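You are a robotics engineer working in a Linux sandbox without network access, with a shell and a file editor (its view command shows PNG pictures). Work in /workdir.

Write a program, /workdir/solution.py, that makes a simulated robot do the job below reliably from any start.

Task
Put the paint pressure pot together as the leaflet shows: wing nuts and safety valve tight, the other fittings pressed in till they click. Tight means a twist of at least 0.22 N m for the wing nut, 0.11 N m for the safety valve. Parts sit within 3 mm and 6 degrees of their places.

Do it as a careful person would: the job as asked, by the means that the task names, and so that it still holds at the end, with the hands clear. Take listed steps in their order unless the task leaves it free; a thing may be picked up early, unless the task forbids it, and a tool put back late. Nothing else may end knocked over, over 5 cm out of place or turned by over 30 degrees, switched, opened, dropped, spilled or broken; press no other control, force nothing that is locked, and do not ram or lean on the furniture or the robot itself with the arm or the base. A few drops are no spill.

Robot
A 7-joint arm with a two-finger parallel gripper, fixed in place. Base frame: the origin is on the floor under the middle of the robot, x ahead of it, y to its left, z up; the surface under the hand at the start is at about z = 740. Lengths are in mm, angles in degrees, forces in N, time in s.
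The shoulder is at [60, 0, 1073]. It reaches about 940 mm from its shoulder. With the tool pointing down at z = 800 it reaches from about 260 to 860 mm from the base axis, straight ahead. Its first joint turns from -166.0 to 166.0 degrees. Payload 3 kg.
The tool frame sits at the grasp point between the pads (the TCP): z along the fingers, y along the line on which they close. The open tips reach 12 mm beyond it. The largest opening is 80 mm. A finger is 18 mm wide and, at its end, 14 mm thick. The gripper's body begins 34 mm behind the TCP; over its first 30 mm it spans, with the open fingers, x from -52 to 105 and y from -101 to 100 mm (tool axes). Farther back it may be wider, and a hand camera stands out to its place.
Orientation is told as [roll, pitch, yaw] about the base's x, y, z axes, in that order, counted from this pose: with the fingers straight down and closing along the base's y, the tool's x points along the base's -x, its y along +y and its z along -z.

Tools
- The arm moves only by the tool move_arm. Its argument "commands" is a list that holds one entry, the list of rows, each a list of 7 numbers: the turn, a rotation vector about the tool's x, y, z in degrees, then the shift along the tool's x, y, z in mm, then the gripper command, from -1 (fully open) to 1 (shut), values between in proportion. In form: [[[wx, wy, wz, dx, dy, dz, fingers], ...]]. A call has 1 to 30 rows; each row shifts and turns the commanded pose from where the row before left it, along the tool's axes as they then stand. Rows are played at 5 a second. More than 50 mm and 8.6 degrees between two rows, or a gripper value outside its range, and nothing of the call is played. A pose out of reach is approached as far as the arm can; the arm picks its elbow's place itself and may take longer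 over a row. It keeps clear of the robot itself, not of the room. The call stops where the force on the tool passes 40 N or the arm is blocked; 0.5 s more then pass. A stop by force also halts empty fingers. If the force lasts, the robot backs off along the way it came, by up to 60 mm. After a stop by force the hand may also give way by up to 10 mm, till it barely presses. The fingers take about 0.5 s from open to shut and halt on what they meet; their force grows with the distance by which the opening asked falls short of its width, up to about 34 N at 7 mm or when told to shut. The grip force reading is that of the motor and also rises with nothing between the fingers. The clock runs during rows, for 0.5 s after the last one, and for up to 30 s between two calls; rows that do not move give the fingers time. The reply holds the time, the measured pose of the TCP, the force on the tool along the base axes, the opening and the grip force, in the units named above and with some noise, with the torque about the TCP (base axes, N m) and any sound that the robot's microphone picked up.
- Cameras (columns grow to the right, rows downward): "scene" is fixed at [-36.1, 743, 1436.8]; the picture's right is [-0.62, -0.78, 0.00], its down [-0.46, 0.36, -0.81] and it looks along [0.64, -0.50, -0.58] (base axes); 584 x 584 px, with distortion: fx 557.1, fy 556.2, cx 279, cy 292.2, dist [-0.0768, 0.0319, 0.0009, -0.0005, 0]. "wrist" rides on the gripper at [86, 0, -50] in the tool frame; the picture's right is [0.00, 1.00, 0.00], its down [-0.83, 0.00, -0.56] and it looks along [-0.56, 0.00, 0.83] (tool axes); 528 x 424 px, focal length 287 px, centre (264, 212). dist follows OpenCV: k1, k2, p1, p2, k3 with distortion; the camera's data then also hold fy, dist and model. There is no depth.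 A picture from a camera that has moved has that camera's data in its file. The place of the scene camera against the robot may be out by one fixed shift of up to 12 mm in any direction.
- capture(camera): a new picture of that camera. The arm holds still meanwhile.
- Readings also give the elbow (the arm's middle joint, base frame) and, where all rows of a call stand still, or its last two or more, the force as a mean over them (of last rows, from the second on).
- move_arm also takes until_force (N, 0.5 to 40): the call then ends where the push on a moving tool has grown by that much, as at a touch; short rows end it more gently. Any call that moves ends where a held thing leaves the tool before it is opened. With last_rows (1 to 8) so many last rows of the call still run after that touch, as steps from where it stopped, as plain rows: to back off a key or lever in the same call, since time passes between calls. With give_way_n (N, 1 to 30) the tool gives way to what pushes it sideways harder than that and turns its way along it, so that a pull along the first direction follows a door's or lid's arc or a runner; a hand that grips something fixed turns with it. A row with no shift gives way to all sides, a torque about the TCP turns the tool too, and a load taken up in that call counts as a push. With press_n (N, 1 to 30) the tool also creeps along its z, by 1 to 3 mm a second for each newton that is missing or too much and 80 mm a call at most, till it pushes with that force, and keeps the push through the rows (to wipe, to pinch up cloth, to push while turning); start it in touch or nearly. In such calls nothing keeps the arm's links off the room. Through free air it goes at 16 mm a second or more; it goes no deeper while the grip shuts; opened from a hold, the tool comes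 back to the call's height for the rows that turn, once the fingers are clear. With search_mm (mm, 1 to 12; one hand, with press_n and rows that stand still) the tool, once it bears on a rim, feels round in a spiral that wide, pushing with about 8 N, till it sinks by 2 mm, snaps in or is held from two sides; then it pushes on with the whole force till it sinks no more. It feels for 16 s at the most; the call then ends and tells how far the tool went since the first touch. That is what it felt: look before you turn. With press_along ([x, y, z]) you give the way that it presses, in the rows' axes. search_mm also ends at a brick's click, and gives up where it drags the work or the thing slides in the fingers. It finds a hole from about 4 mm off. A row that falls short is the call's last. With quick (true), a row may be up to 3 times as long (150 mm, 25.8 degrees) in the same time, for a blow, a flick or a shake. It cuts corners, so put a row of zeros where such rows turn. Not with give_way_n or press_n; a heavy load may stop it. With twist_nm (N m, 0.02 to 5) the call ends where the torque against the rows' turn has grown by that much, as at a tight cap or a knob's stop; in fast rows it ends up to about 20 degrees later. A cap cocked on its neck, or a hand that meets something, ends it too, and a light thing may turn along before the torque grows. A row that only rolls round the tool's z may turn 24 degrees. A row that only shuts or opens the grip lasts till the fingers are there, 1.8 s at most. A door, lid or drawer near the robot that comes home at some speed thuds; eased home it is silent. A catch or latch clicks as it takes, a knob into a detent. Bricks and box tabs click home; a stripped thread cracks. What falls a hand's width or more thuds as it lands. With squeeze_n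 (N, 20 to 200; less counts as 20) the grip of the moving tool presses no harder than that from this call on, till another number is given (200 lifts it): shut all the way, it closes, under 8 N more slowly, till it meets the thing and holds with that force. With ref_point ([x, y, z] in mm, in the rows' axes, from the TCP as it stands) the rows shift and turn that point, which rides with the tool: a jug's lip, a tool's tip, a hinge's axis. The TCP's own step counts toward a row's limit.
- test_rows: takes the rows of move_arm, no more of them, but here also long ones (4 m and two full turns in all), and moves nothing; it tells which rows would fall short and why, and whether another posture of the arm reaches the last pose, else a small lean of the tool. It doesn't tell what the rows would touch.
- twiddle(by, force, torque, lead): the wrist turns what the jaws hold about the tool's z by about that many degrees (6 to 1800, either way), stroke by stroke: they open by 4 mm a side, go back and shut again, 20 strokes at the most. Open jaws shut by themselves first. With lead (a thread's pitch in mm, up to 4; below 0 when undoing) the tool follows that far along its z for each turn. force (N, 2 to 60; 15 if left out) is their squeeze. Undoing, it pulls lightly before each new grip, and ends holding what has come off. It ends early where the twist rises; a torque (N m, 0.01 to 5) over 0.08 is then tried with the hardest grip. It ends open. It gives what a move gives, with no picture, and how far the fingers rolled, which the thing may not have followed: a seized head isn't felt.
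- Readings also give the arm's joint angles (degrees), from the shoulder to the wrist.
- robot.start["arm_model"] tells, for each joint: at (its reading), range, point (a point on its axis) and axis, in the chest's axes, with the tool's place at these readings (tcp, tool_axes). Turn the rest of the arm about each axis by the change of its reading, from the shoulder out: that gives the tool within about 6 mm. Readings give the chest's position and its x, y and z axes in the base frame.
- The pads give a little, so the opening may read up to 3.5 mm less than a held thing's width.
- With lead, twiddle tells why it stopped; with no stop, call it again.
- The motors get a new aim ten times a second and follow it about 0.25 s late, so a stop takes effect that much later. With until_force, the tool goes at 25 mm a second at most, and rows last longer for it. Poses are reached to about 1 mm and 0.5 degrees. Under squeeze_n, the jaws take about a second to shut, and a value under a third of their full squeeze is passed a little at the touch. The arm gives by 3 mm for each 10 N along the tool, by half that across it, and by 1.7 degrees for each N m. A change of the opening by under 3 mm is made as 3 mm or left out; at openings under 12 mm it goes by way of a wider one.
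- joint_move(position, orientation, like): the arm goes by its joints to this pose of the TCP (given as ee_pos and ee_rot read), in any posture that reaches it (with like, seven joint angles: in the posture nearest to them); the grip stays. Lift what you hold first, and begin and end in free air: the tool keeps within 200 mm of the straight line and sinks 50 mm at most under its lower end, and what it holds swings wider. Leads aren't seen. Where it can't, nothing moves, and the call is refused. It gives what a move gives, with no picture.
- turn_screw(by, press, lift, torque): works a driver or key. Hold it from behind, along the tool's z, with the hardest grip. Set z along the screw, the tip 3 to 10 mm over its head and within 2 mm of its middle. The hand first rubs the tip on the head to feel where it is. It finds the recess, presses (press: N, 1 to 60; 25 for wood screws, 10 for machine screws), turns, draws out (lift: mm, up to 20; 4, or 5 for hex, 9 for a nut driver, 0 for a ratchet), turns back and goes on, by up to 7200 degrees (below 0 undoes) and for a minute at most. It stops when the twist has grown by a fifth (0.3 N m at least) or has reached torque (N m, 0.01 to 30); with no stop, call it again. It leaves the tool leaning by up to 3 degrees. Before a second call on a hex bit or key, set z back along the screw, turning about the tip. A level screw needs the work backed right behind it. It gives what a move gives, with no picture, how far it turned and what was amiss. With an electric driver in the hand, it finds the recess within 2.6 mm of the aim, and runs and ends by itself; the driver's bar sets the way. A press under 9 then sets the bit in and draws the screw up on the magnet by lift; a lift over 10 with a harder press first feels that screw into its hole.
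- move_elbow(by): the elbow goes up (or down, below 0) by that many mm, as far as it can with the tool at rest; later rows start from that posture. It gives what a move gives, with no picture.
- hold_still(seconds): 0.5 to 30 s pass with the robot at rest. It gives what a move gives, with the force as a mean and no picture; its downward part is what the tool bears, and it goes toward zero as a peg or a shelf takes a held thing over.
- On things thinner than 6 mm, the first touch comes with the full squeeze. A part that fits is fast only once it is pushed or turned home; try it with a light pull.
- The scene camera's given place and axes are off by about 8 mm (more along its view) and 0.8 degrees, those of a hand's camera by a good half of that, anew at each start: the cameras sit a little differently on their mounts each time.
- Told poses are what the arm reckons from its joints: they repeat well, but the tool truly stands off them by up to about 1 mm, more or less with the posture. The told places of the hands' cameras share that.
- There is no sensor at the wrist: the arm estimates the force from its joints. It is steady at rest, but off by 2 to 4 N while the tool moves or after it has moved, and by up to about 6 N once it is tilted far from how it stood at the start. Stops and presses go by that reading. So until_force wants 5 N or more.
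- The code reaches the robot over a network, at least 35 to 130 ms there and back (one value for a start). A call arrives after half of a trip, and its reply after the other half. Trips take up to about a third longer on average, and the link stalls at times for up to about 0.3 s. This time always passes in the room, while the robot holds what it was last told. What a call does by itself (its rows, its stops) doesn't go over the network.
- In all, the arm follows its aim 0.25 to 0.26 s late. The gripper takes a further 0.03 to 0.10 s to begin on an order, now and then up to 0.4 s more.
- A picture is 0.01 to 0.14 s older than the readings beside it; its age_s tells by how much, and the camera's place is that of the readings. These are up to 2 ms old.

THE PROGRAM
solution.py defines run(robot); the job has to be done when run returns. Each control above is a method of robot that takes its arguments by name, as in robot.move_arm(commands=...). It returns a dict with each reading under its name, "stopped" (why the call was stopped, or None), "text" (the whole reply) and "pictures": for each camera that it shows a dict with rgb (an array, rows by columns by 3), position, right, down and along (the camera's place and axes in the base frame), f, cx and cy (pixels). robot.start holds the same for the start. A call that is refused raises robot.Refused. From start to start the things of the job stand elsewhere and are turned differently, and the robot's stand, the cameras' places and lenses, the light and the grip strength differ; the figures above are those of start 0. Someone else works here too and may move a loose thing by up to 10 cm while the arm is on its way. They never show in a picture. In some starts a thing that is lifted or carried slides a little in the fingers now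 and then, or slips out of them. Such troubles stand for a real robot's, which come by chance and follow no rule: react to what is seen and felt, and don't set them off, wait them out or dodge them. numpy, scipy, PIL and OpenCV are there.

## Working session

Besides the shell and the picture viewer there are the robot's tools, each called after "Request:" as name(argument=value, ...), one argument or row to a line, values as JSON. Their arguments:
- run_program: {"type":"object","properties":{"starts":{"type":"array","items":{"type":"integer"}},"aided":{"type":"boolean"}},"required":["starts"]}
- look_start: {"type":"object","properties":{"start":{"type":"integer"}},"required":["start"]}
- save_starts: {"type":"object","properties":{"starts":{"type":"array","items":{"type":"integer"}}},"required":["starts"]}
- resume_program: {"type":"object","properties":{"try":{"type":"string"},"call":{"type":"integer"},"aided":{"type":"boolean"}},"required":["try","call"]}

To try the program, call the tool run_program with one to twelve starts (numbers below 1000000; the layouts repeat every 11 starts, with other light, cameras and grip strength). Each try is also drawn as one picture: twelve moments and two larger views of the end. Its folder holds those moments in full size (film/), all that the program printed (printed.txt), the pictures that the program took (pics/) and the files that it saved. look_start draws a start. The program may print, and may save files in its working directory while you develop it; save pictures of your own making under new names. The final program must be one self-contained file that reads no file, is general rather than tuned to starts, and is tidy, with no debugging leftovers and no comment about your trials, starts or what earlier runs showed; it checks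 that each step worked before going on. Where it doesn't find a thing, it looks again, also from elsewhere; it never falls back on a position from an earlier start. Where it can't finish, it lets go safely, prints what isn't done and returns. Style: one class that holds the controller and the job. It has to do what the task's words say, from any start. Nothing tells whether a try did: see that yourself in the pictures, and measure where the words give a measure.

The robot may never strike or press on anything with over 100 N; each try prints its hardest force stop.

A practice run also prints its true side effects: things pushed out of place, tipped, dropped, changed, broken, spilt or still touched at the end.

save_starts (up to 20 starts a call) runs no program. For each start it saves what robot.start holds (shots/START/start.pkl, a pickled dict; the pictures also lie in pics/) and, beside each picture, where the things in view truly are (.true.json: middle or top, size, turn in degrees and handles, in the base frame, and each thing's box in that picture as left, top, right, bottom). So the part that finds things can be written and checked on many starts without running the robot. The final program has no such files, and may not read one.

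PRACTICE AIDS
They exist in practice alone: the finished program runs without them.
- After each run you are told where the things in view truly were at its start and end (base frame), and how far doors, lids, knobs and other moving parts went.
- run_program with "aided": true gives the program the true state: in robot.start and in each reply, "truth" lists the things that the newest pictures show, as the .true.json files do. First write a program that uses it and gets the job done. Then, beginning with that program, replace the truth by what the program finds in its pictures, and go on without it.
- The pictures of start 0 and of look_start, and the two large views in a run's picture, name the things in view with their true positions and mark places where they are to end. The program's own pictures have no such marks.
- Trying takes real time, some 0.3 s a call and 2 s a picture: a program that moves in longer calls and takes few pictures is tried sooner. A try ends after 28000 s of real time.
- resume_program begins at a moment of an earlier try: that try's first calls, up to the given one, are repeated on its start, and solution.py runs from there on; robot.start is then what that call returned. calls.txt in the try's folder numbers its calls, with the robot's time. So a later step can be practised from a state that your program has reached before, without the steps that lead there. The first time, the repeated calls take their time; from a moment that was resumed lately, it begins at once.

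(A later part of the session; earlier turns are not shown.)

```bash
cd /workdir; cat shots/1/pics/000_scene.true.json; python3 -c "
import json,pickle,numpy as np
for i in range(1,11):
    d=pickle.load(open(f'shots/{i}/start.pkl','rb'))
    th={}
    for c in ['scene','wrist']:
        for t in json.load(open(f'shots/{i}/pics/000_{c}.true.json'))['things']:
            th[(t['name'],tuple(t.get('centre',t.get('top'))))]=t
    print('== start',i,d['ee_pos'],d['ee_rot'],d['joint angles'],d['chest position'],d['pictures']['scene']['position'], d['pictures']['wrist']['f'])
    pot=[t for t in th.values() if t['name']=='pressure pot']
    if not pot: 
        print([t['name'] for t in th.values()]); continue
    pot=pot[0]
    a=np.radians(pot['yaw']+90);R=np.array([[np.cos(a),np.sin(a)],[-np.sin(a),np.cos(a)]])
    for t in th.values():
        rel=R@(np.array(t['centre'][:2])-pot['centre'][:2])
        print('  %-16s'%t['name'],t['centre'],'r=%.0f'%np.hypot(t['centre'][0]-60,t['centre'][1]),'rel',rel.round(0),'yaw',t['yaw'],'tilt',t['tilt'],t['foot_top_z'])
"
```

```text
{"time_s": 0.0, "things": [{"name": "pot liner", "centre": [704.0, -323.0, 813.0], "size": [113.0, 113.0, 122.0], "yaw": -51.0, "tilt": 0, "foot_top_z": [752.0, 874.0], "box": [316, 152, 360, 210]}, {"name": "lid gasket", "centre": [746.0, -105.0, 766.0], "size": [152.0, 152.0, 5.0], "yaw": -90.0, "tilt": 0, "foot_top_z": [764.0, 769.0], "box": [270, 220, 326, 249]}, {"name": "pot lid", "centre": [721.0, 335.0, 782.0], "size": [190.0, 190.0, 36.0], "yaw": -90.0, "tilt": 0, "foot_top_z": [764.0, 800.0], "box": [198, 342, 287, 422]}, {"name": "wing nut", "centre": [637.0, 458.0, 760.0], "size": [42.0, 17.0, 22.0], "yaw": 15.0, "tilt": 90, "foot_top_z": [752.0, 769.0], "box": [248, 440, 269, 454]}, {"name":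 "wing nut", "centre": [588.0, 400.0, 760.0], "size": [42.0, 17.0, 22.0], "yaw": 95.0, "tilt": 90, "foot_top_z": [752.0, 769.0], "box": [283, 419, 297, 438]}, {"name": "wing nut", "centre": [576.0, 355.0, 760.0], "size": [42.0, 17.0, 22.0], "yaw": 9.0, "tilt": 90, "foot_top_z": [752.0, 769.0], "box": [294, 405, 314, 418]}, {"name": "wing nut", "centre": [545.0, 166.0, 760.0], "size": [42.0, 17.0, 22.0], "yaw": -14.0, "tilt": 90, "foot_top_z": [752.0, 769.0], "box": [335, 336, 353, 350]}, {"name": "pickup tube", "centre": [556.0, -75.0, 837.0], "size": [22.0, 22.0, 171.0], "yaw": -90.0, "tilt": 0, "foot_top_z": [752.0, 923.0], "box": [365, 221, 378, 257]}, {"name": "air regulator", "centre": [556.0, -140.0, 789.0], "size": [36.0, 36.0, 62.0], "yaw": -90.0, "tilt": 0, "foot_top_z": [758.0, 820.0], "box": [364, 236, 380, 250]}, {"name": "regulator knob", "centre": [477.0, 59.0, 758.0], "size": [32.0, 32.0, 23.0], "yaw": -180.0, "tilt": 28, "foot_top_z": [740.0, 775.0], "box": [374, 311, 390, 325]}, {"name": "pressure gauge", "centre": [497.0, -148.0, 773.0], "size": [42.0, 42.0, 42.0], "yaw": 61.0, "tilt": 0, "foot_top_z": [752.0, 794.0], "box": [386, 242, 403, 258]}, {"name": "safety valve", "centre": [556.0, -275.0, 785.0], "size": [25.0, 22.0, 48.0], "yaw": -90.0, "tilt": 0, "foot_top_z": [761.0, 809.0], "box": [378, 205, 387, 219]}]}== start 1 [287.5, 391.0, 1139.1] [-0.2, 0.1, -0.1] [60.1, -18.8, -0.2, 128.6, -0.1, 70.4, 60.0] [0.0, -0.0, 1072.9] [ 485.7  779.9 1696.4] 286.6
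['pot liner', 'lid gasket', 'pot lid', 'wing nut', 'wing nut', 'wing nut', 'wing nut', 'pickup tube', 'air regulator', 'regulator knob', 'pressure gauge', 'safety valve']
== start 2 [436.1, -62.3, 1142.1] [0.0, 0.0, 0.1] [-7.0, -32.1, -2.0, 139.4, -1.1, 72.7, -8.5] [0.0, 0.1, 1072.9] [  35.6  526.2 1534.8] 286.6
['pot liner', 'lid gasket', 'pot lid', 'wing nut', 'wing nut', 'wing nut', 'wing nut', 'pickup tube', 'air regulator', 'regulator knob', 'pressure gauge', 'safety valve']
== start 3 [537.3, 71.2, 1092.2] [0.0, 0.0, 0.1] [7.8, -12.0, 0.7, 128.9, 0.2, 63.2, 8.3] [0.0, 0.0, 1073.1] [  92.1  678.6 1576.1] 286.6
  pot liner        [783.0, -254.0, 813.0] r=766 rel [  77. -399.] yaw 149.0 tilt 0 [752.0, 874.0]
  lid gasket       [746.0, -55.0, 766.0] r=688 rel [  40. -200.] yaw -90.0 tilt 0 [764.0, 769.0]
  pot lid          [721.0, 385.0, 782.0] r=765 rel [ 15. 240.] yaw -90.0 tilt 0 [764.0, 800.0]
  wing nut         [538.0, 501.0, 760.0] r=692 rel [-168.  356.] yaw -105.0 tilt 90 [752.0, 769.0]
  wing nut         [595.0, 537.0, 760.0] r=758 rel [-111.  392.] yaw 95.0 tilt 90 [752.0, 769.0]
  wing nut         [575.0, 414.0, 760.0] r=661 rel [-131.  269.] yaw 118.0 tilt 90 [752.0, 769.0]
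  wing nut         [500.0, 251.0, 760.0] r=507 rel [-206.  106.] yaw 16.0 tilt 90 [752.0, 769.0]
  pickup tube      [556.0, -25.0, 837.0] r=497 rel [-150. -170.] yaw -90.0 tilt 0 [752.0, 923.0]
  air regulator    [556.0, -90.0, 789.0] r=504 rel [-150. -235.] yaw -90.0 tilt 0 [758.0, 820.0]
  regulator knob   [565.0, 357.0, 763.0] r=618 rel [-141.  212.] yaw -62.0 tilt 0 [752.0, 775.0]
  pressure gauge   [483.0, -171.0, 761.0] r=456 rel [-223. -316.] yaw -109.0 tilt 0 [740.0, 782.0]
  safety valve     [556.0, -225.0, 785.0] r=545 rel [-150. -370.] yaw -90.0 tilt 0 [761.0, 809.0]
  pressure pot     [706.0, 145.0, 831.0] r=662 rel [0. 0.] yaw -90.0 tilt 0 [752.0, 910.0]
  paint pot board  [671.0, 145.0, 776.0] r=628 rel [-35.   0.] yaw -90.0 tilt 0 [740.0, 812.0]
== start 4 [390.1, 127.6, 1069.7] [0.0, 0.0, 0.1] [24.8, -34.9, -3.4, 152.1, -2.2, 62.8, 22.9] [0.1, -0.2, 1073.1] [ 114.7 1254.5 2226.3] 286.6
  pot liner        [849.0, -303.0, 813.0] r=845 rel [  93. -448.] yaw 78.0 tilt 0 [752.0, 874.0]
  lid gasket       [796.0, -55.0, 766.0] r=738 rel [  40. -200.] yaw -90.0 tilt 0 [764.0, 769.0]
  pot lid          [771.0, 385.0, 782.0] r=809 rel [ 15. 240.] yaw -90.0 tilt 0 [764.0, 800.0]
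  wing nut         [645.0, 534.0, 760.0] r=792 rel [-111.  389.] yaw -61.0 tilt 90 [752.0, 769.0]
  wing nut         [555.0, 485.0, 760.0] r=693 rel [-201.  340.] yaw -165.0 tilt 90 [752.0, 769.0]
  wing nut         [628.0, 438.0, 760.0] r=717 rel [-128.  293.] yaw 35.0 tilt 90 [752.0, 769.0]
  wing nut         [568.0, 76.0, 760.0] r=514 rel [-188.  -69.] yaw -83.0 tilt 90 [752.0, 769.0]
  pickup tube      [606.0, -25.0, 837.0] r=547 rel [-150. -170.] yaw -90.0 tilt 0 [752.0, 923.0]
  air regulator    [606.0, -90.0, 789.0] r=553 rel [-150. -235.] yaw -90.0 tilt 0 [758.0, 820.0]
  regulator knob   [546.0, 345.0, 763.0] r=596 rel [-210.  200.] yaw 51.0 tilt 0 [752.0, 775.0]
  pressure gauge   [696.0, -264.0, 773.0] r=689 rel [ -60. -409.] yaw 149.0 tilt 0 [752.0, 794.0]
  safety valve     [606.0, -225.0, 785.0] r=591 rel [-150. -370.] yaw -90.0 tilt 0 [761.0, 809.0]
  pressure pot     [756.0, 145.0, 831.0] r=711 rel [0. 0.] yaw -90.0 tilt 0 [752.0, 910.0]
== start 5 [488.4, 52.3, 1151.8] [0.0, 0.0, 0.0] [5.8, -23.0, 1.0, 130.6, 0.4, 72.4, 6.6] [0.1, -0.1, 1072.9] [-325.   655.3 1576.9] 286.6
['pot liner', 'lid gasket', 'pot lid', 'wing nut', 'wing nut', 'wing nut', 'wing nut', 'pickup tube', 'air regulator', 'regulator knob', 'pressure gauge', 'safety valve']
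== start 6 [466.0, 135.0, 1060.3] [0.0, 0.1, 0.1] [-1.1, -21.0, 18.4, 141.4, 7.6, 58.9, 12.2] [0.0, 0.0, 1073.0] [ 106.2 -331.  1698.8] 286.6
  pot liner        [782.0, -279.0, 813.0] r=774 rel [  76. -374.] yaw -11.0 tilt 0 [752.0, 874.0]
  lid gasket       [746.0, -105.0, 766.0] r=694 rel [  40. -200.] yaw -90.0 tilt 0 [764.0, 769.0]
  pot lid          [721.0, 335.0, 782.0] r=741 rel [ 15. 240.] yaw -90.0 tilt 0 [764.0, 800.0]
  wing nut         [600.0, 478.0, 760.0] r=721 rel [-106.  383.] yaw 160.0 tilt 90 [752.0, 769.0]
  wing nut         [528.0, 516.0, 760.0] r=697 rel [-178.  421.] yaw -10.0 tilt 90 [752.0, 769.0]
  wing nut         [536.0, 345.0, 763.0] r=588 rel [-170.  250.] yaw 0.0 tilt 0 [752.0, 774.0]
  wing nut         [492.0, 249.0, 760.0] r=499 rel [-214.  154.] yaw 179.0 tilt 90 [752.0, 769.0]
  pickup tube      [556.0, -75.0, 837.0] r=502 rel [-150. -170.] yaw -90.0 tilt 0 [752.0, 923.0]
  air regulator    [556.0, -140.0, 789.0] r=515 rel [-150. -235.] yaw -90.0 tilt 0 [758.0, 820.0]
  regulator knob   [503.0, 175.0, 763.0] r=476 rel [-203.   80.] yaw -88.0 tilt 0 [752.0, 775.0]
  pressure gauge   [538.0, 16.0, 773.0] r=478 rel [-168.  -79.] yaw 91.0 tilt 0 [752.0, 794.0]
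  safety valve     [556.0, -275.0, 785.0] r=567 rel [-150. -370.] yaw -90.0 tilt 0 [761.0, 809.0]
  pressure pot     [706.0, 95.0, 831.0] r=653 rel [0. 0.] yaw -90.0 tilt 0 [752.0, 910.0]
  paint pot board  [671.0, 95.0, 776.0] r=618 rel [-35.   0.] yaw -90.0 tilt 0 [740.0, 812.0]
== start 7 [360.8, -217.6, 1071.4] [0.1, 0.0, 0.0] [-24.9, -31.9, -10.2, 149.3, -6.0, 62.4, -30.8] [-0.1, -0.1, 1073.0] [-161.3 1084.8 2151.2] 286.6
['pot liner', 'lid gasket', 'pot lid', 'wing nut', 'wing nut', 'wing nut', 'wing nut', 'pickup tube', 'air regulator', 'regulator knob', 'pressure gauge', 'safety valve']
== start 8 [516.5, 209.9, 1125.0] [0.0, 0.0, 0.0] [24.2, -9.8, 0.5, 121.7, 0.1, 68.2, 24.6] [0.1, -0.0, 1073.0] [-404.8  677.9 1534.5] 286.6
  pot liner        [728.0, 199.0, 810.0] r=697 rel [  49. -470.] yaw 2.0 tilt 12 [734.0, 886.0]
  lid gasket       [531.0, 383.0, 766.0] r=607 rel [  40. -200.] yaw -45.0 tilt 0 [764.0, 769.0]
  pot lid          [202.0, 676.0, 782.0] r=691 rel [ 15. 240.] yaw -45.0 tilt 0 [764.0, 800.0]
  wing nut         [90.0, 778.0, 760.0] r=779 rel [  8. 391.] yaw 18.0 tilt 90 [752.0, 769.0]
  wing nut         [-20.0, 613.0, 760.0] r=618 rel [-187.  352.] yaw -31.0 tilt 90 [752.0, 769.0]
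  wing nut         [1.0, 710.0, 760.0] r=712 rel [-103.  406.] yaw -39.0 tilt 90 [752.0, 769.0]
  wing nut         [319.0, 324.0, 760.0] r=415 rel [-151.  -92.] yaw 171.0 tilt 90 [752.0, 769.0]
  pickup tube      [375.0, 269.0, 837.0] r=414 rel [-151. -170.] yaw -45.0 tilt 0 [752.0, 923.0]
  air regulator    [421.0, 223.0, 789.0] r=424 rel [-151. -235.] yaw -45.0 tilt 0 [758.0, 820.0]
  regulator knob   [94.0, 479.0, 763.0] r=480 rel [-201.  177.] yaw 165.0 tilt 0 [752.0, 775.0]
  pressure gauge   [330.0, 208.0, 761.0] r=341 rel [-226. -182.] yaw -38.0 tilt 0 [740.0, 782.0]
  safety valve     [517.0, 128.0, 785.0] r=475 rel [-150. -371.] yaw -45.0 tilt 0 [761.0, 809.0]
  pressure pot     [361.0, 496.0, 831.0] r=580 rel [0. 0.] yaw -45.0 tilt 0 [752.0, 910.0]
== start 9 [438.3, -207.9, 1087.5] [0.0, 0.0, 0.0] [-1.2, -23.2, -25.4, 138.0, -10.9, 63.5, -19.8] [-0.1, 0.2, 1073.0] [-241.  1352.3 2019.9] 286.6
['pot liner', 'lid gasket', 'pot lid', 'wing nut', 'wing nut', 'wing nut', 'wing nut', 'pickup tube', 'air regulator', 'regulator knob', 'pressure gauge', 'safety valve']
== start 10 [408.8, -216.5, 1091.2] [0.0, 0.0, 0.1] [-12.4, -26.2, -17.7, 141.0, -8.6, 64.3, -24.7] [0.1, 0.1, 1072.9] [ -21.2 1025.4 2150.3] 286.6
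['pot liner', 'lid gasket', 'pot lid', 'wing nut', 'wing nut', 'wing nut', 'wing nut', 'pickup tube', 'air regulator', 'regulator knob', 'pressure gauge', 'safety valve']
```

```bash
cd /workdir; python3 -c "
import json,pickle,numpy as np
for i in [1,2,5,7,9,10]:
    th={}
    for c in ['scene','wrist']:
        for t in json.load(open(f'shots/{i}/pics/000_{c}.true.json'))['things']:
            th[(t['name'],tuple(t.get('centre',t.get('top'))))]=t
    lid=[t for t in th.values() if t['name']=='pot lid'][0]
    a=np.radians(lid['yaw']+90);R=np.array([[np.cos(a),np.sin(a)],[-np.sin(a),np.cos(a)]])
    pot=np.array(lid['centre'][:2])-R.T@[15,240]
    print('== start',i,'pot',pot.round(0),'yaw',lid['yaw']+90)
    for t in th.values():
        if t['name'] in ('lid gasket','pickup tube','air regulator','safety valve'): continue
        rel=R@(np.array(t['centre'][:2])-pot)
        print('  %-16s'%t['name'],t['centre'],'r=%.0f'%np.hypot(t['centre'][0]-60,t['centre'][1]),'rel',rel.round(0),'yaw',t['yaw'],'tilt',t['tilt'],t['foot_top_z'])
"; grep -h -o '{"name": "paint pot board[^}]*}' shots/3/pics/*.true.json
```

```text
== start 1 pot [706.  95.] yaw 0.0
  pot liner        [704.0, -323.0, 813.0] r=720 rel [  -2. -418.] yaw -51.0 tilt 0 [752.0, 874.0]
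  pot lid          [721.0, 335.0, 782.0] r=741 rel [ 15. 240.] yaw -90.0 tilt 0 [764.0, 800.0]
  wing nut         [637.0, 458.0, 760.0] r=737 rel [-69. 363.] yaw 15.0 tilt 90 [752.0, 769.0]
  wing nut         [588.0, 400.0, 760.0] r=662 rel [-118.  305.] yaw 95.0 tilt 90 [752.0, 769.0]
  wing nut         [576.0, 355.0, 760.0] r=626 rel [-130.  260.] yaw 9.0 tilt 90 [752.0, 769.0]
  wing nut         [545.0, 166.0, 760.0] r=513 rel [-161.   71.] yaw -14.0 tilt 90 [752.0, 769.0]
  regulator knob   [477.0, 59.0, 758.0] r=421 rel [-229.  -36.] yaw -180.0 tilt 28 [740.0, 775.0]
  pressure gauge   [497.0, -148.0, 773.0] r=461 rel [-209. -243.] yaw 61.0 tilt 0 [752.0, 794.0]
== start 2 pot [756.  45.] yaw 0.0
  pot liner        [778.0, -345.0, 813.0] r=797 rel [  22. -390.] yaw -48.0 tilt 0 [752.0, 874.0]
  pot lid          [771.0, 285.0, 782.0] r=766 rel [ 15. 240.] yaw -90.0 tilt 0 [764.0, 800.0]
  wing nut         [547.0, 423.0, 760.0] r=645 rel [-209.  378.] yaw -126.0 tilt 90 [752.0, 769.0]
  wing nut         [558.0, 339.0, 760.0] r=602 rel [-198.  294.] yaw 68.0 tilt 90 [752.0, 769.0]
  wing nut         [633.0, 383.0, 760.0] r=689 rel [-123.  338.] yaw 101.0 tilt 90 [752.0, 769.0]
  wing nut         [536.0, 503.0, 750.0] r=693 rel [-220.  458.] yaw 115.0 tilt 79 [731.0, 768.0]
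  regulator knob   [543.0, 151.0, 763.0] r=506 rel [-213.  106.] yaw 174.0 tilt 0 [752.0, 775.0]
  pressure gauge   [573.0, -64.0, 773.0] r=517 rel [-183. -109.] yaw -153.0 tilt 0 [752.0, 794.0]
== start 5 pot [432. 567.] yaw 45.0
  pot liner        [795.0, 401.0, 813.0] r=837 rel [ 139. -374.] yaw -52.0 tilt 0 [752.0, 874.0]
  pot lid          [273.0, 747.0, 782.0] r=777 rel [ 15. 240.] yaw -45.0 tilt 0 [764.0, 800.0]
  wing nut         [100.0, 796.0, 760.0] r=797 rel [-73. 397.] yaw -105.0 tilt 90 [752.0, 769.0]
  wing nut         [69.0, 714.0, 760.0] r=714 rel [-153.  361.] yaw 62.0 tilt 90 [752.0, 769.0]
  wing nut         [113.0, 622.0, 760.0] r=624 rel [-187.  265.] yaw -43.0 tilt 90 [752.0, 769.0]
  wing nut         [272.0, 445.0, 760.0] r=493 rel [-199.   27.] yaw -6.0 tilt 90 [752.0, 769.0]
  regulator knob   [467.0, 238.0, 763.0] r=471 rel [-208. -257.] yaw 122.0 tilt 0 [752.0, 775.0]
  pressure gauge   [692.0, 176.0, 761.0] r=656 rel [ -92. -460.] yaw -128.0 tilt 0 [740.0, 782.0]
== start 7 pot [656.  95.] yaw 0.0
  pot liner        [760.0, -343.0, 813.0] r=780 rel [ 104. -438.] yaw 28.0 tilt 0 [752.0, 874.0]
  pot lid          [671.0, 335.0, 782.0] r=697 rel [ 15. 240.] yaw -90.0 tilt 0 [764.0, 800.0]
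  wing nut         [464.0, 465.0, 760.0] r=616 rel [-192.  370.] yaw -76.0 tilt 90 [752.0, 769.0]
  wing nut         [578.0, 503.0, 760.0] r=722 rel [-78. 408.] yaw -94.0 tilt 90 [752.0, 769.0]
  wing nut         [539.0, 481.0, 760.0] r=679 rel [-117.  386.] yaw 99.0 tilt 90 [752.0, 769.0]
  wing nut         [432.0, 54.0, 749.0] r=376 rel [-224.  -41.] yaw 103.0 tilt 84 [732.0, 766.0]
  regulator knob   [522.0, 243.0, 763.0] r=522 rel [-134.  148.] yaw -98.0 tilt 0 [752.0, 775.0]
  pressure gauge   [572.0, -79.0, 773.0] r=518 rel [ -84. -174.] yaw -167.0 tilt 0 [752.0, 794.0]
== start 9 pot [656. 145.] yaw 0.0
  pot liner        [686.0, -330.0, 809.0] r=708 rel [  30. -475.] yaw -133.0 tilt 10 [735.0, 884.0]
  pot lid          [671.0, 385.0, 782.0] r=722 rel [ 15. 240.] yaw -90.0 tilt 0 [764.0, 800.0]
  wing nut         [532.0, 418.0, 760.0] r=630 rel [-124.  273.] yaw -100.0 tilt 90 [752.0, 769.0]
  wing nut         [545.0, 540.0, 760.0] r=726 rel [-111.  395.] yaw -171.0 tilt 90 [752.0, 769.0]
  wing nut         [471.0, 552.0, 760.0] r=688 rel [-185.  407.] yaw -3.0 tilt 90 [752.0, 769.0]
  wing nut         [455.0, 293.0, 760.0] r=492 rel [-201.  148.] yaw 86.0 tilt 90 [752.0, 769.0]
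  regulator knob   [533.0, 277.0, 763.0] r=548 rel [-123.  132.] yaw -84.0 tilt 0 [752.0, 775.0]
  pressure gauge   [428.0, -38.0, 761.0] r=370 rel [-228. -183.] yaw -65.0 tilt 0 [740.0, 782.0]
== start 10 pot [806.  95.] yaw 0.0
  pot liner        [816.0, -305.0, 813.0] r=815 rel [  10. -400.] yaw -109.0 tilt 0 [752.0, 874.0]
  pot lid          [821.0, 335.0, 782.0] r=831 rel [ 15. 240.] yaw -90.0 tilt 0 [764.0, 800.0]
  wing nut         [664.0, 398.0, 760.0] r=723 rel [-142.  303.] yaw 174.0 tilt 90 [752.0, 769.0]
  wing nut         [704.0, 458.0, 760.0] r=790 rel [-102.  363.] yaw -3.0 tilt 90 [752.0, 769.0]
  wing nut         [634.0, 507.0, 760.0] r=766 rel [-172.  412.] yaw 128.0 tilt 90 [752.0, 769.0]
  wing nut         [652.0, 207.0, 760.0] r=627 rel [-154.  112.] yaw 170.0 tilt 90 [752.0, 769.0]
  regulator knob   [631.0, 61.0, 763.0] r=574 rel [-175.  -34.] yaw -24.0 tilt 0 [752.0, 775.0]
  pressure gauge   [654.0, -331.0, 773.0] r=680 rel [-152. -426.] yaw -60.0 tilt 0 [752.0, 794.0]
{"name": "paint pot board", "centre": [671.0, 145.0, 776.0], "size": [900.0, 360.0, 72.0], "yaw": -90.0, "tilt": 0, "foot_top_z": [740.0, 812.0], "box": [62, 200, 495, 505]}
{"name": "paint pot board", "centre": [671.0, 145.0, 776.0], "size": [900.0, 360.0, 72.0], "yaw": -90.0, "tilt": 0, "foot_top_z": [740.0, 812.0], "box": [0, 52, 528, 266]}
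```

Request:
save_starts(
  starts=[11,12,13,14,15,16,17,18,19,20,21,22,23,24,25,26,27,28,29,30],
)

```text
shots/11: start.pkl, pics/000_scene.true.json, pics/000_wrist.true.json
shots/12: start.pkl, pics/000_scene.true.json, pics/000_wrist.true.json
shots/13: start.pkl, pics/000_scene.true.json, pics/000_wrist.true.json
shots/14: start.pkl, pics/000_scene.true.json, pics/000_wrist.true.json
shots/15: start.pkl, pics/000_scene.true.json, pics/000_wrist.true.json
shots/16: start.pkl, pics/000_scene.true.json, pics/000_wrist.true.json
shots/17: start.pkl, pics/000_scene.true.json, pics/000_wrist.true.json
shots/18: start.pkl, pics/000_scene.true.json, pics/000_wrist.true.json
shots/19: start.pkl, pics/000_scene.true.json, pics/000_wrist.true.json
shots/20: start.pkl, pics/000_scene.true.json, pics/000_wrist.true.json
shots/21: start.pkl, pics/000_scene.true.json, pics/000_wrist.true.json
shots/22: start.pkl, pics/000_scene.true.json, pics/000_wrist.true.json
shots/23: start.pkl, pics/000_scene.true.json, pics/000_wrist.true.json
shots/24: start.pkl, pics/000_scene.true.json, pics/000_wrist.true.json
shots/25: start.pkl, pics/000_scene.true.json, pics/000_wrist.true.json
shots/26: start.pkl, pics/000_scene.true.json, pics/000_wrist.true.json
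shots/27: start.pkl, pics/000_scene.true.json, pics/000_wrist.true.json
shots/28: start.pkl, pics/000_scene.true.json, pics/000_wrist.true.json
shots/29: start.pkl, pics/000_scene.true.json, pics/000_wrist.true.json
shots/30: start.pkl, pics/000_scene.true.json, pics/000_wrist.true.json
```

```bash
cd /workdir; python3 -c "
import json,pickle,numpy as np
for i in [0,11,22,1,12,23,5,16,27,8,19,30]:
    th={}
    d=pickle.load(open(f'shots/{i}/start.pkl','rb'))
    for c in ['scene','wrist']:
        for t in json.load(open(f'shots/{i}/pics/000_{c}.true.json'))['things']:
            th[(t['name'],tuple(t.get('centre',t.get('top'))))]=t
    lid=[t for t in th.values() if t['name']=='pot lid'][0]
    a=np.radians(lid['yaw']+90);R=np.array([[np.cos(a),np.sin(a)],[-np.sin(a),np.cos(a)]])
    pot=np.array(lid['centre'][:2])-R.T@[15,240]
    print('== start',i,'pot',pot.round(0),'yaw',lid['yaw']+90,d['ee_pos'],d['pictures']['scene']['position'],d['pictures']['wrist']['f'],d['pictures']['wrist']['rgb'].shape)
    print('   ',[(t['name'][-5:],(R@(np.array(t['centre'][:2])-pot)).round(0).astype(int).tolist(),t['tilt']) for t in th.values() if t['name'] not in ('lid gasket','pickup tube','air regulator','safety valve','pot lid','pressure pot')])
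"
```

```text
== start 0 pot [706. 145.] yaw 0.0 [551.4, -97.1, 1147.2] [ -36.1  743.  1436.8] 286.6 (424, 528, 3)
    [('liner', [70, -372], 0), ('g nut', [-210, 387], 90), ('g nut', [-199, 308], 90), ('g nut', [-134, 304], 90), ('g nut', [-223, 463], 90), (' knob', [-71, -190], 0), ('gauge', [-213, -357], 0)]
== start 11 pot [706. 145.] yaw 0.0 [335.6, 447.7, 1070.3] [ 374.3   73.3 1918.6] 286.6 (424, 528, 3)
    [('liner', [70, -372], 0), ('g nut', [-210, 387], 90), ('g nut', [-199, 308], 90), ('g nut', [-134, 304], 90), ('g nut', [-223, 463], 90), (' knob', [-71, -190], 0), ('gauge', [-213, -357], 0)]
== start 22 pot [706. 145.] yaw 0.0 [344.3, 158.4, 1152.0] [ 195.7  806.2 1586.6] 286.6 (424, 528, 3)
    [('liner', [70, -372], 0), ('g nut', [-210, 387], 90), ('g nut', [-199, 308], 90), ('g nut', [-134, 304], 90), ('g nut', [-223, 463], 90), (' knob', [-71, -190], 0), ('gauge', [-213, -357], 0)]
== start 1 pot [706.  95.] yaw 0.0 [287.5, 391.0, 1139.1] [ 485.7  779.9 1696.4] 286.6 (424, 528, 3)
    [('liner', [-2, -418], 0), ('g nut', [-69, 363], 90), ('g nut', [-118, 305], 90), ('g nut', [-130, 260], 90), ('g nut', [-161, 71], 90), (' knob', [-229, -36], 28), ('gauge', [-209, -243], 0)]
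== start 12 pot [706.  95.] yaw 0.0 [439.1, -153.1, 1133.0] [ 410.1 1172.6 1762.5] 286.6 (424, 528, 3)
    [('liner', [-2, -418], 0), ('g nut', [-69, 363], 90), ('g nut', [-118, 305], 90), ('g nut', [-130, 260], 90), ('g nut', [-161, 71], 90), (' knob', [-229, -36], 28), ('gauge', [-209, -243], 0)]
== start 23 pot [706.  95.] yaw 0.0 [404.1, 80.9, 1139.8] [ 200.8 1190.9 1643.8] 286.6 (424, 528, 3)
    [('liner', [-2, -418], 0), ('g nut', [-69, 363], 90), ('g nut', [-118, 305], 90), ('g nut', [-130, 260], 90), ('g nut', [-161, 71], 90), (' knob', [-229, -36], 28), ('gauge', [-209, -243], 0)]
== start 5 pot [432. 567.] yaw 45.0 [488.4, 52.3, 1151.8] [-325.   655.3 1576.9] 286.6 (424, 528, 3)
    [('liner', [139, -374], 0), ('g nut', [-73, 397], 90), ('g nut', [-153, 361], 90), ('g nut', [-187, 265], 90), ('g nut', [-199, 27], 90), (' knob', [-208, -257], 0), ('gauge', [-92, -460], 0)]
== start 16 pot [432. 567.] yaw 45.0 [464.2, 45.0, 1115.2] [-394.8  561.7 1511.4] 286.6 (424, 528, 3)
    [('liner', [139, -374], 0), ('g nut', [-73, 397], 90), ('g nut', [-153, 361], 90), ('g nut', [-187, 265], 90), ('g nut', [-199, 27], 90), (' knob', [-208, -257], 0), ('gauge', [-92, -460], 0)]
== start 27 pot [432. 567.] yaw 45.0 [20.5, 549.3, 1126.6] [ 257.5  306.  1895.2] 286.6 (424, 528, 3)
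    [('liner', [140, -374], 0), ('g nut', [-73, 397], 90), ('g nut', [-153, 361], 90), ('g nut', [-187, 265], 90), ('g nut', [-199, 27], 90), (' knob', [-208, -257], 0), ('gauge', [-92, -460], 0)]
== start 8 pot [361. 496.] yaw 45.0 [516.5, 209.9, 1125.0] [-404.8  677.9 1534.5] 286.6 (424, 528, 3)
    [('liner', [50, -469], 12), ('g nut', [8, 391], 90), ('g nut', [-187, 352], 90), ('g nut', [-103, 406], 90), ('g nut', [-151, -92], 90), (' knob', [-201, 177], 0), ('gauge', [-225, -181], 0)]
== start 19 pot [361. 496.] yaw 45.0 [6.1, 416.5, 1153.6] [-152.9  681.6 1760.2] 286.6 (424, 528, 3)
    [('liner', [50, -469], 12), ('g nut', [8, 391], 90), ('g nut', [-187, 352], 90), ('g nut', [-103, 406], 90), ('g nut', [-151, -92], 90), (' knob', [-201, 177], 0), ('gauge', [-225, -181], 0)]
== start 30 pot [361. 496.] yaw 45.0 [390.3, 124.9, 1056.8] [-613.8  570.5 1878.4] 286.6 (424, 528, 3)
    [('liner', [50, -469], 12), ('g nut', [8, 391], 90), ('g nut', [-187, 352], 90), ('g nut', [-103, 406], 90), ('g nut', [-151, -92], 90), (' knob', [-201, 177], 0), ('gauge', [-225, -181], 0)]
```

```bash
cd /workdir; cat > solution.py <<'EOF'
import numpy as np, pickle
from scipy.spatial.transform import Rotation as Ro
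R0=np.diag([-1.,1,-1])
def rot(rpy): return Ro.from_euler('xyz',rpy,degrees=True).as_matrix()@R0
def rpy(R): return Ro.from_matrix(R@R0).as_euler('xyz',degrees=True)
class C:
    def __init__(s,robot):
        s.r=robot; s.last=robot.start; s.g=-1
    def pose(s): return np.array(s.last['ee_pos']),rot(s.last['ee_rot'])
    def go(s,p,R,**k):
        p0,Ra=s.pose(); p=np.array(p,float)
        w=Ro.from_matrix(Ra.T@R).as_rotvec()
        n=int(max(1,np.ceil(np.linalg.norm(p-p0)/40),np.ceil(np.degrees(np.linalg.norm(w))/8)))
        rows=[];Rc=Ra
        for i in range(n):
            rows.append([*np.degrees(w/n),*(Rc.T@(p-p0)/n),s.g]); Rc=Rc@Ro.from_rotvec(w/n).as_matrix()
        for i in range(0,n,30):
            s.last=s.r.move_arm(commands=[[list(map(float,r)) for r in rows[i:i+30]]],**k)
        print(p.round(1),rpy(R).round(1),'->',s.last['ee_pos'],s.last['ee_rot'],s.last['stopped'],list(s.last['pictures']))
    def look(s,target,dist,pitch,yaw=0):
        R=rot([0,pitch,yaw]); a=R@np.array([-.56,0,.83]); a/=np.linalg.norm(a)
        c=np.array(target)-a*dist; s.go(c-R@np.array([86,0,-50.]),R)
        s.r.capture(camera='wrist')
def run(robot):
    c=C(robot)
    print([m for m in dir(robot) if not m.startswith('_')])
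    c.go([650,400,1100],rot([0,0,0]))
    print(c.last['text']); print(c.last.keys())
    c.go([750,420,1050],rot([0,-20,0]))
    robot.capture(camera='wrist')
    c.go([830,420,1000],rot([0,-30,0]))
    x=robot.capture(camera='wrist')
    print(x['text'],x.keys())
EOF
python3 -c "
from PIL import Image
im=Image.open('shots/2/pics/000_scene.png').crop((0,60,250,290)).resize((1250,1150),Image.LANCZOS); im.save('pics/l.png')"
```

```text
(no output)
```

Request:
run_program(
  starts=[0],
)

```text
start 0: the program ran to its end; ended at 6 s after 5 calls; force stops 0; side effects: none; picture: runs/004_start0/film.png
truly, at the start (base frame, mm): pot liner middle [776.0, -227.0, 813.0], turned 46.0 degrees; lid gasket middle [746.0, -55.0, 766.0], turned -90.0 degrees; pot lid middle [721.0, 385.0, 782.0], turned -90.0 degrees; wing nut middle [496.0, 532.0, 760.0], turned -108.0 degrees; wing nut middle [507.0, 453.0, 760.0], turned -92.0 degrees; wing nut middle [572.0, 449.0, 760.0], turned 73.0 degrees; wing nut middle [483.0, 608.0, 748.0], turned 17.0 degrees; pickup tube middle [556.0, -25.0, 837.0], turned -90.0 degrees; air regulator middle [556.0, -90.0, 789.0], turned -90.0 degrees; regulator knob middle [635.0, -45.0, 763.0], turned 84.0 degrees; pressure gauge middle [493.0, -212.0, 773.0], turned -177.0 degrees; safety valve middle [556.0, -225.0, 785.0], turned -90.0 degrees; pressure pot middle [706.0, 145.0, 831.0], turned -90.0 degrees
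truly, at the end (base frame, mm): pot liner middle [776.0, -227.0, 813.0], turned 46.0 degrees; lid gasket middle [746.0, -55.0, 766.0], turned -90.0 degrees; pot lid middle [721.0, 385.0, 782.0], turned -90.0 degrees; wing nut middle [496.0, 532.0, 760.0], turned -108.0 degrees; wing nut middle [507.0, 453.0, 760.0], turned -92.0 degrees; wing nut middle [572.0, 449.0, 760.0], turned 73.0 degrees; wing nut middle [483.0, 608.0, 748.0], turned 17.0 degrees; pickup tube middle [556.0, -25.0, 837.0], turned -90.0 degrees; air regulator middle [556.0, -90.0, 789.0], turned -90.0 degrees; regulator knob middle [635.0, -45.0, 763.0], turned 84.0 degrees; pressure gauge middle [493.0, -212.0, 773.0], turned -177.0 degrees; safety valve middle [556.0, -225.0, 785.0], turned -90.0 degrees; leaflet middle [1054.0, 362.0, 873.0], turned -83.0 degrees; pressure pot middle [706.0, 145.0, 831.0], turned -90.0 degrees; paint pot board middle [671.0, 145.0, 776.0], turned -90.0 degrees
['Refused', 'start']
[ 650.  400. 1100.] [0. 0. 0.] -> [650.0, 399.0, 1100.7] [-0.1, 0.0, -0.1] None []
time_s: 3.2
ee_pos: [650.0, 399.0, 1100.7]
ee_rot: [-0.1, 0.0, -0.1]
ft_force: [0.9, -1.6, -0.8]
wrist_torque: [0.02, 0.09, -0.02]
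opening: 79.9
gripper_force: 0.1
joint angles: [21.2, 31.7, 18.5, 70.7, -9.9, 79.1, 39.0]
elbow: [267.1, 108.2, 1301.1]
joints allow a turn about the tool's z of: [80.0, -260.0]
chest position: [-0.2, -0.2, 1073.1]
chest axes: [[1.0, 0.0001, 0.0001], [-0.0001, 1.0, 0.0001], [-0.0001, -0.0001, 1.0]]
dict_keys(['stopped', 'text', 'time_s', 'ee_pos', 'ee_rot', 'ft_force', 'wrist_torque', 'opening', 'gripper_force', 'joint angles', 'elbow', "joints allow a turn about the tool's z of", 'chest position', 'chest axes', 'pictures'])
[ 750.  420. 1050.] [  0. -20.   0.] -> [749.1, 421.1, 1049.2] [0.1, -19.9, 0.4] None []
[ 830.  420. 1000.] [  0. -30.   0.] -> [830.7, 418.6, 1001.9] [0.1, -30.0, -0.2] None []
taken dict_keys(['stopped', 'text', 'taken', 'pictures'])
```

View /workdir/pics/l.png

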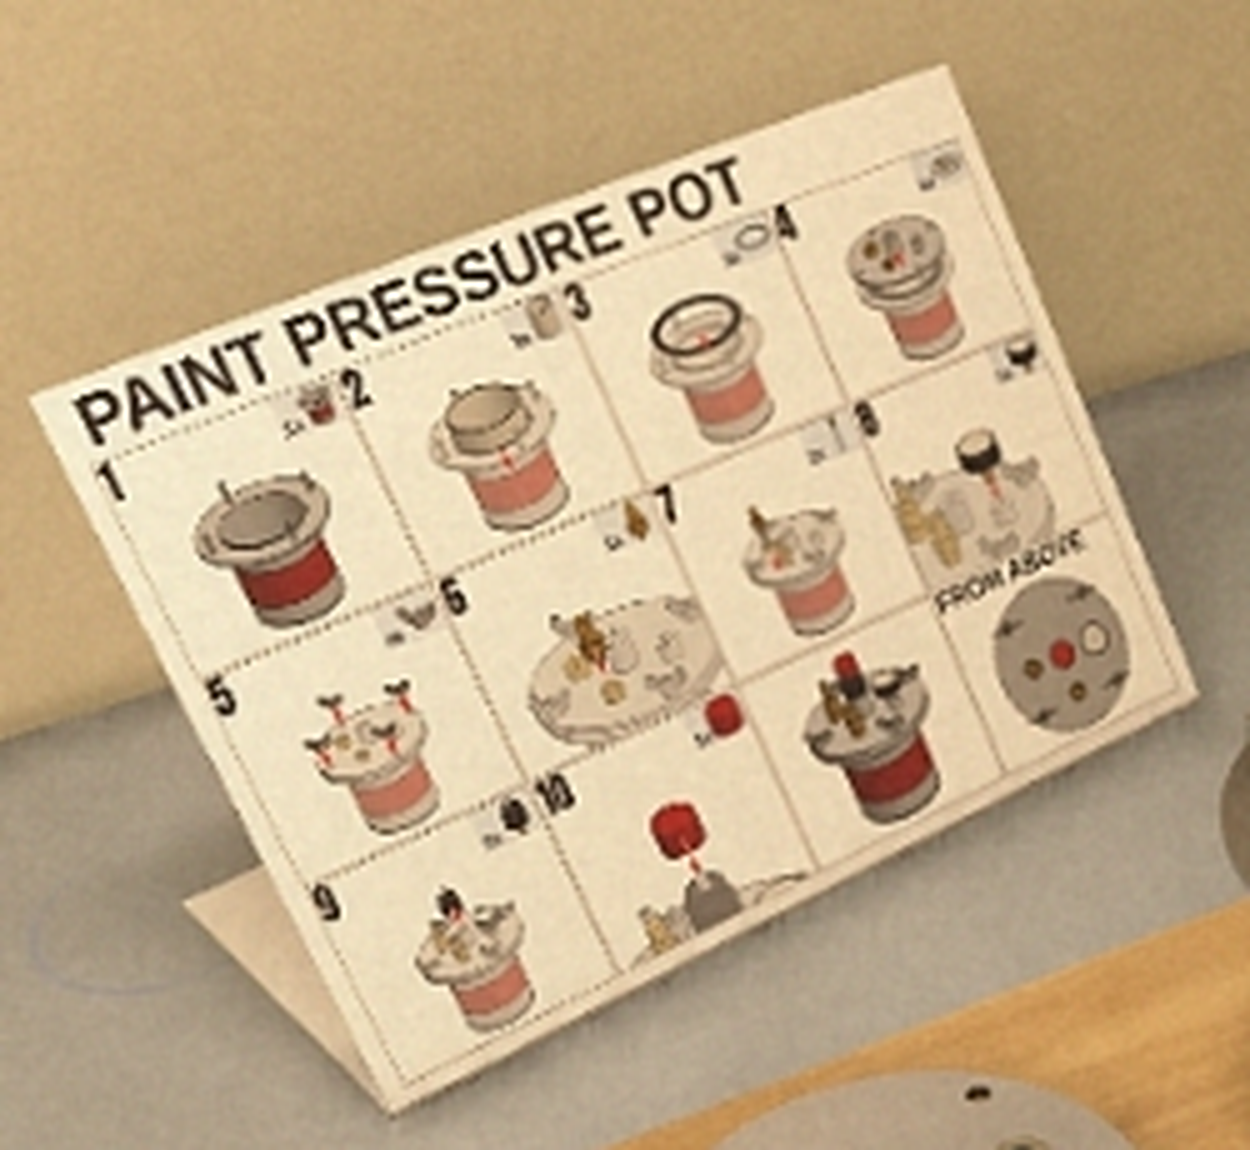

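```bash
cd /workdir; ls -R runs/004_start0; cat runs/004_start0/calls.txt; python3 -c "
from PIL import Image
import glob
f=sorted(glob.glob('runs/004_start0/pics/*wrist.png'))
W=Image.new('RGB',(1056*2,848))
for k,n in enumerate(f[-2:]): W.paste(Image.open(n).rotate(180).resize((1056,848),Image.LANCZOS),(1056*k,0))
W.save('pics/l.png')"
```

```text
runs/004_start0:
calls.txt
film
film.png
pics
printed.txt
solution.py

runs/004_start0/film:
00_0s.png
01_0s.png
02_0s.png
03_6s.png
04_6s.png
05_6s.png
06_6s.png
07_6s.png
08_6s.png
09_6s.png
10_6s.png
11_6s.png

runs/004_start0/pics:
000_scene.json
000_scene.png
000_wrist.json
000_wrist.png
003_wrist.json
003_wrist.png
006_wrist.json
006_wrist.png
1 3.2 s move_arm
2 4.5 s move_arm
3 4.6 s capture
4 5.8 s move_arm
5 5.9 s capture
```

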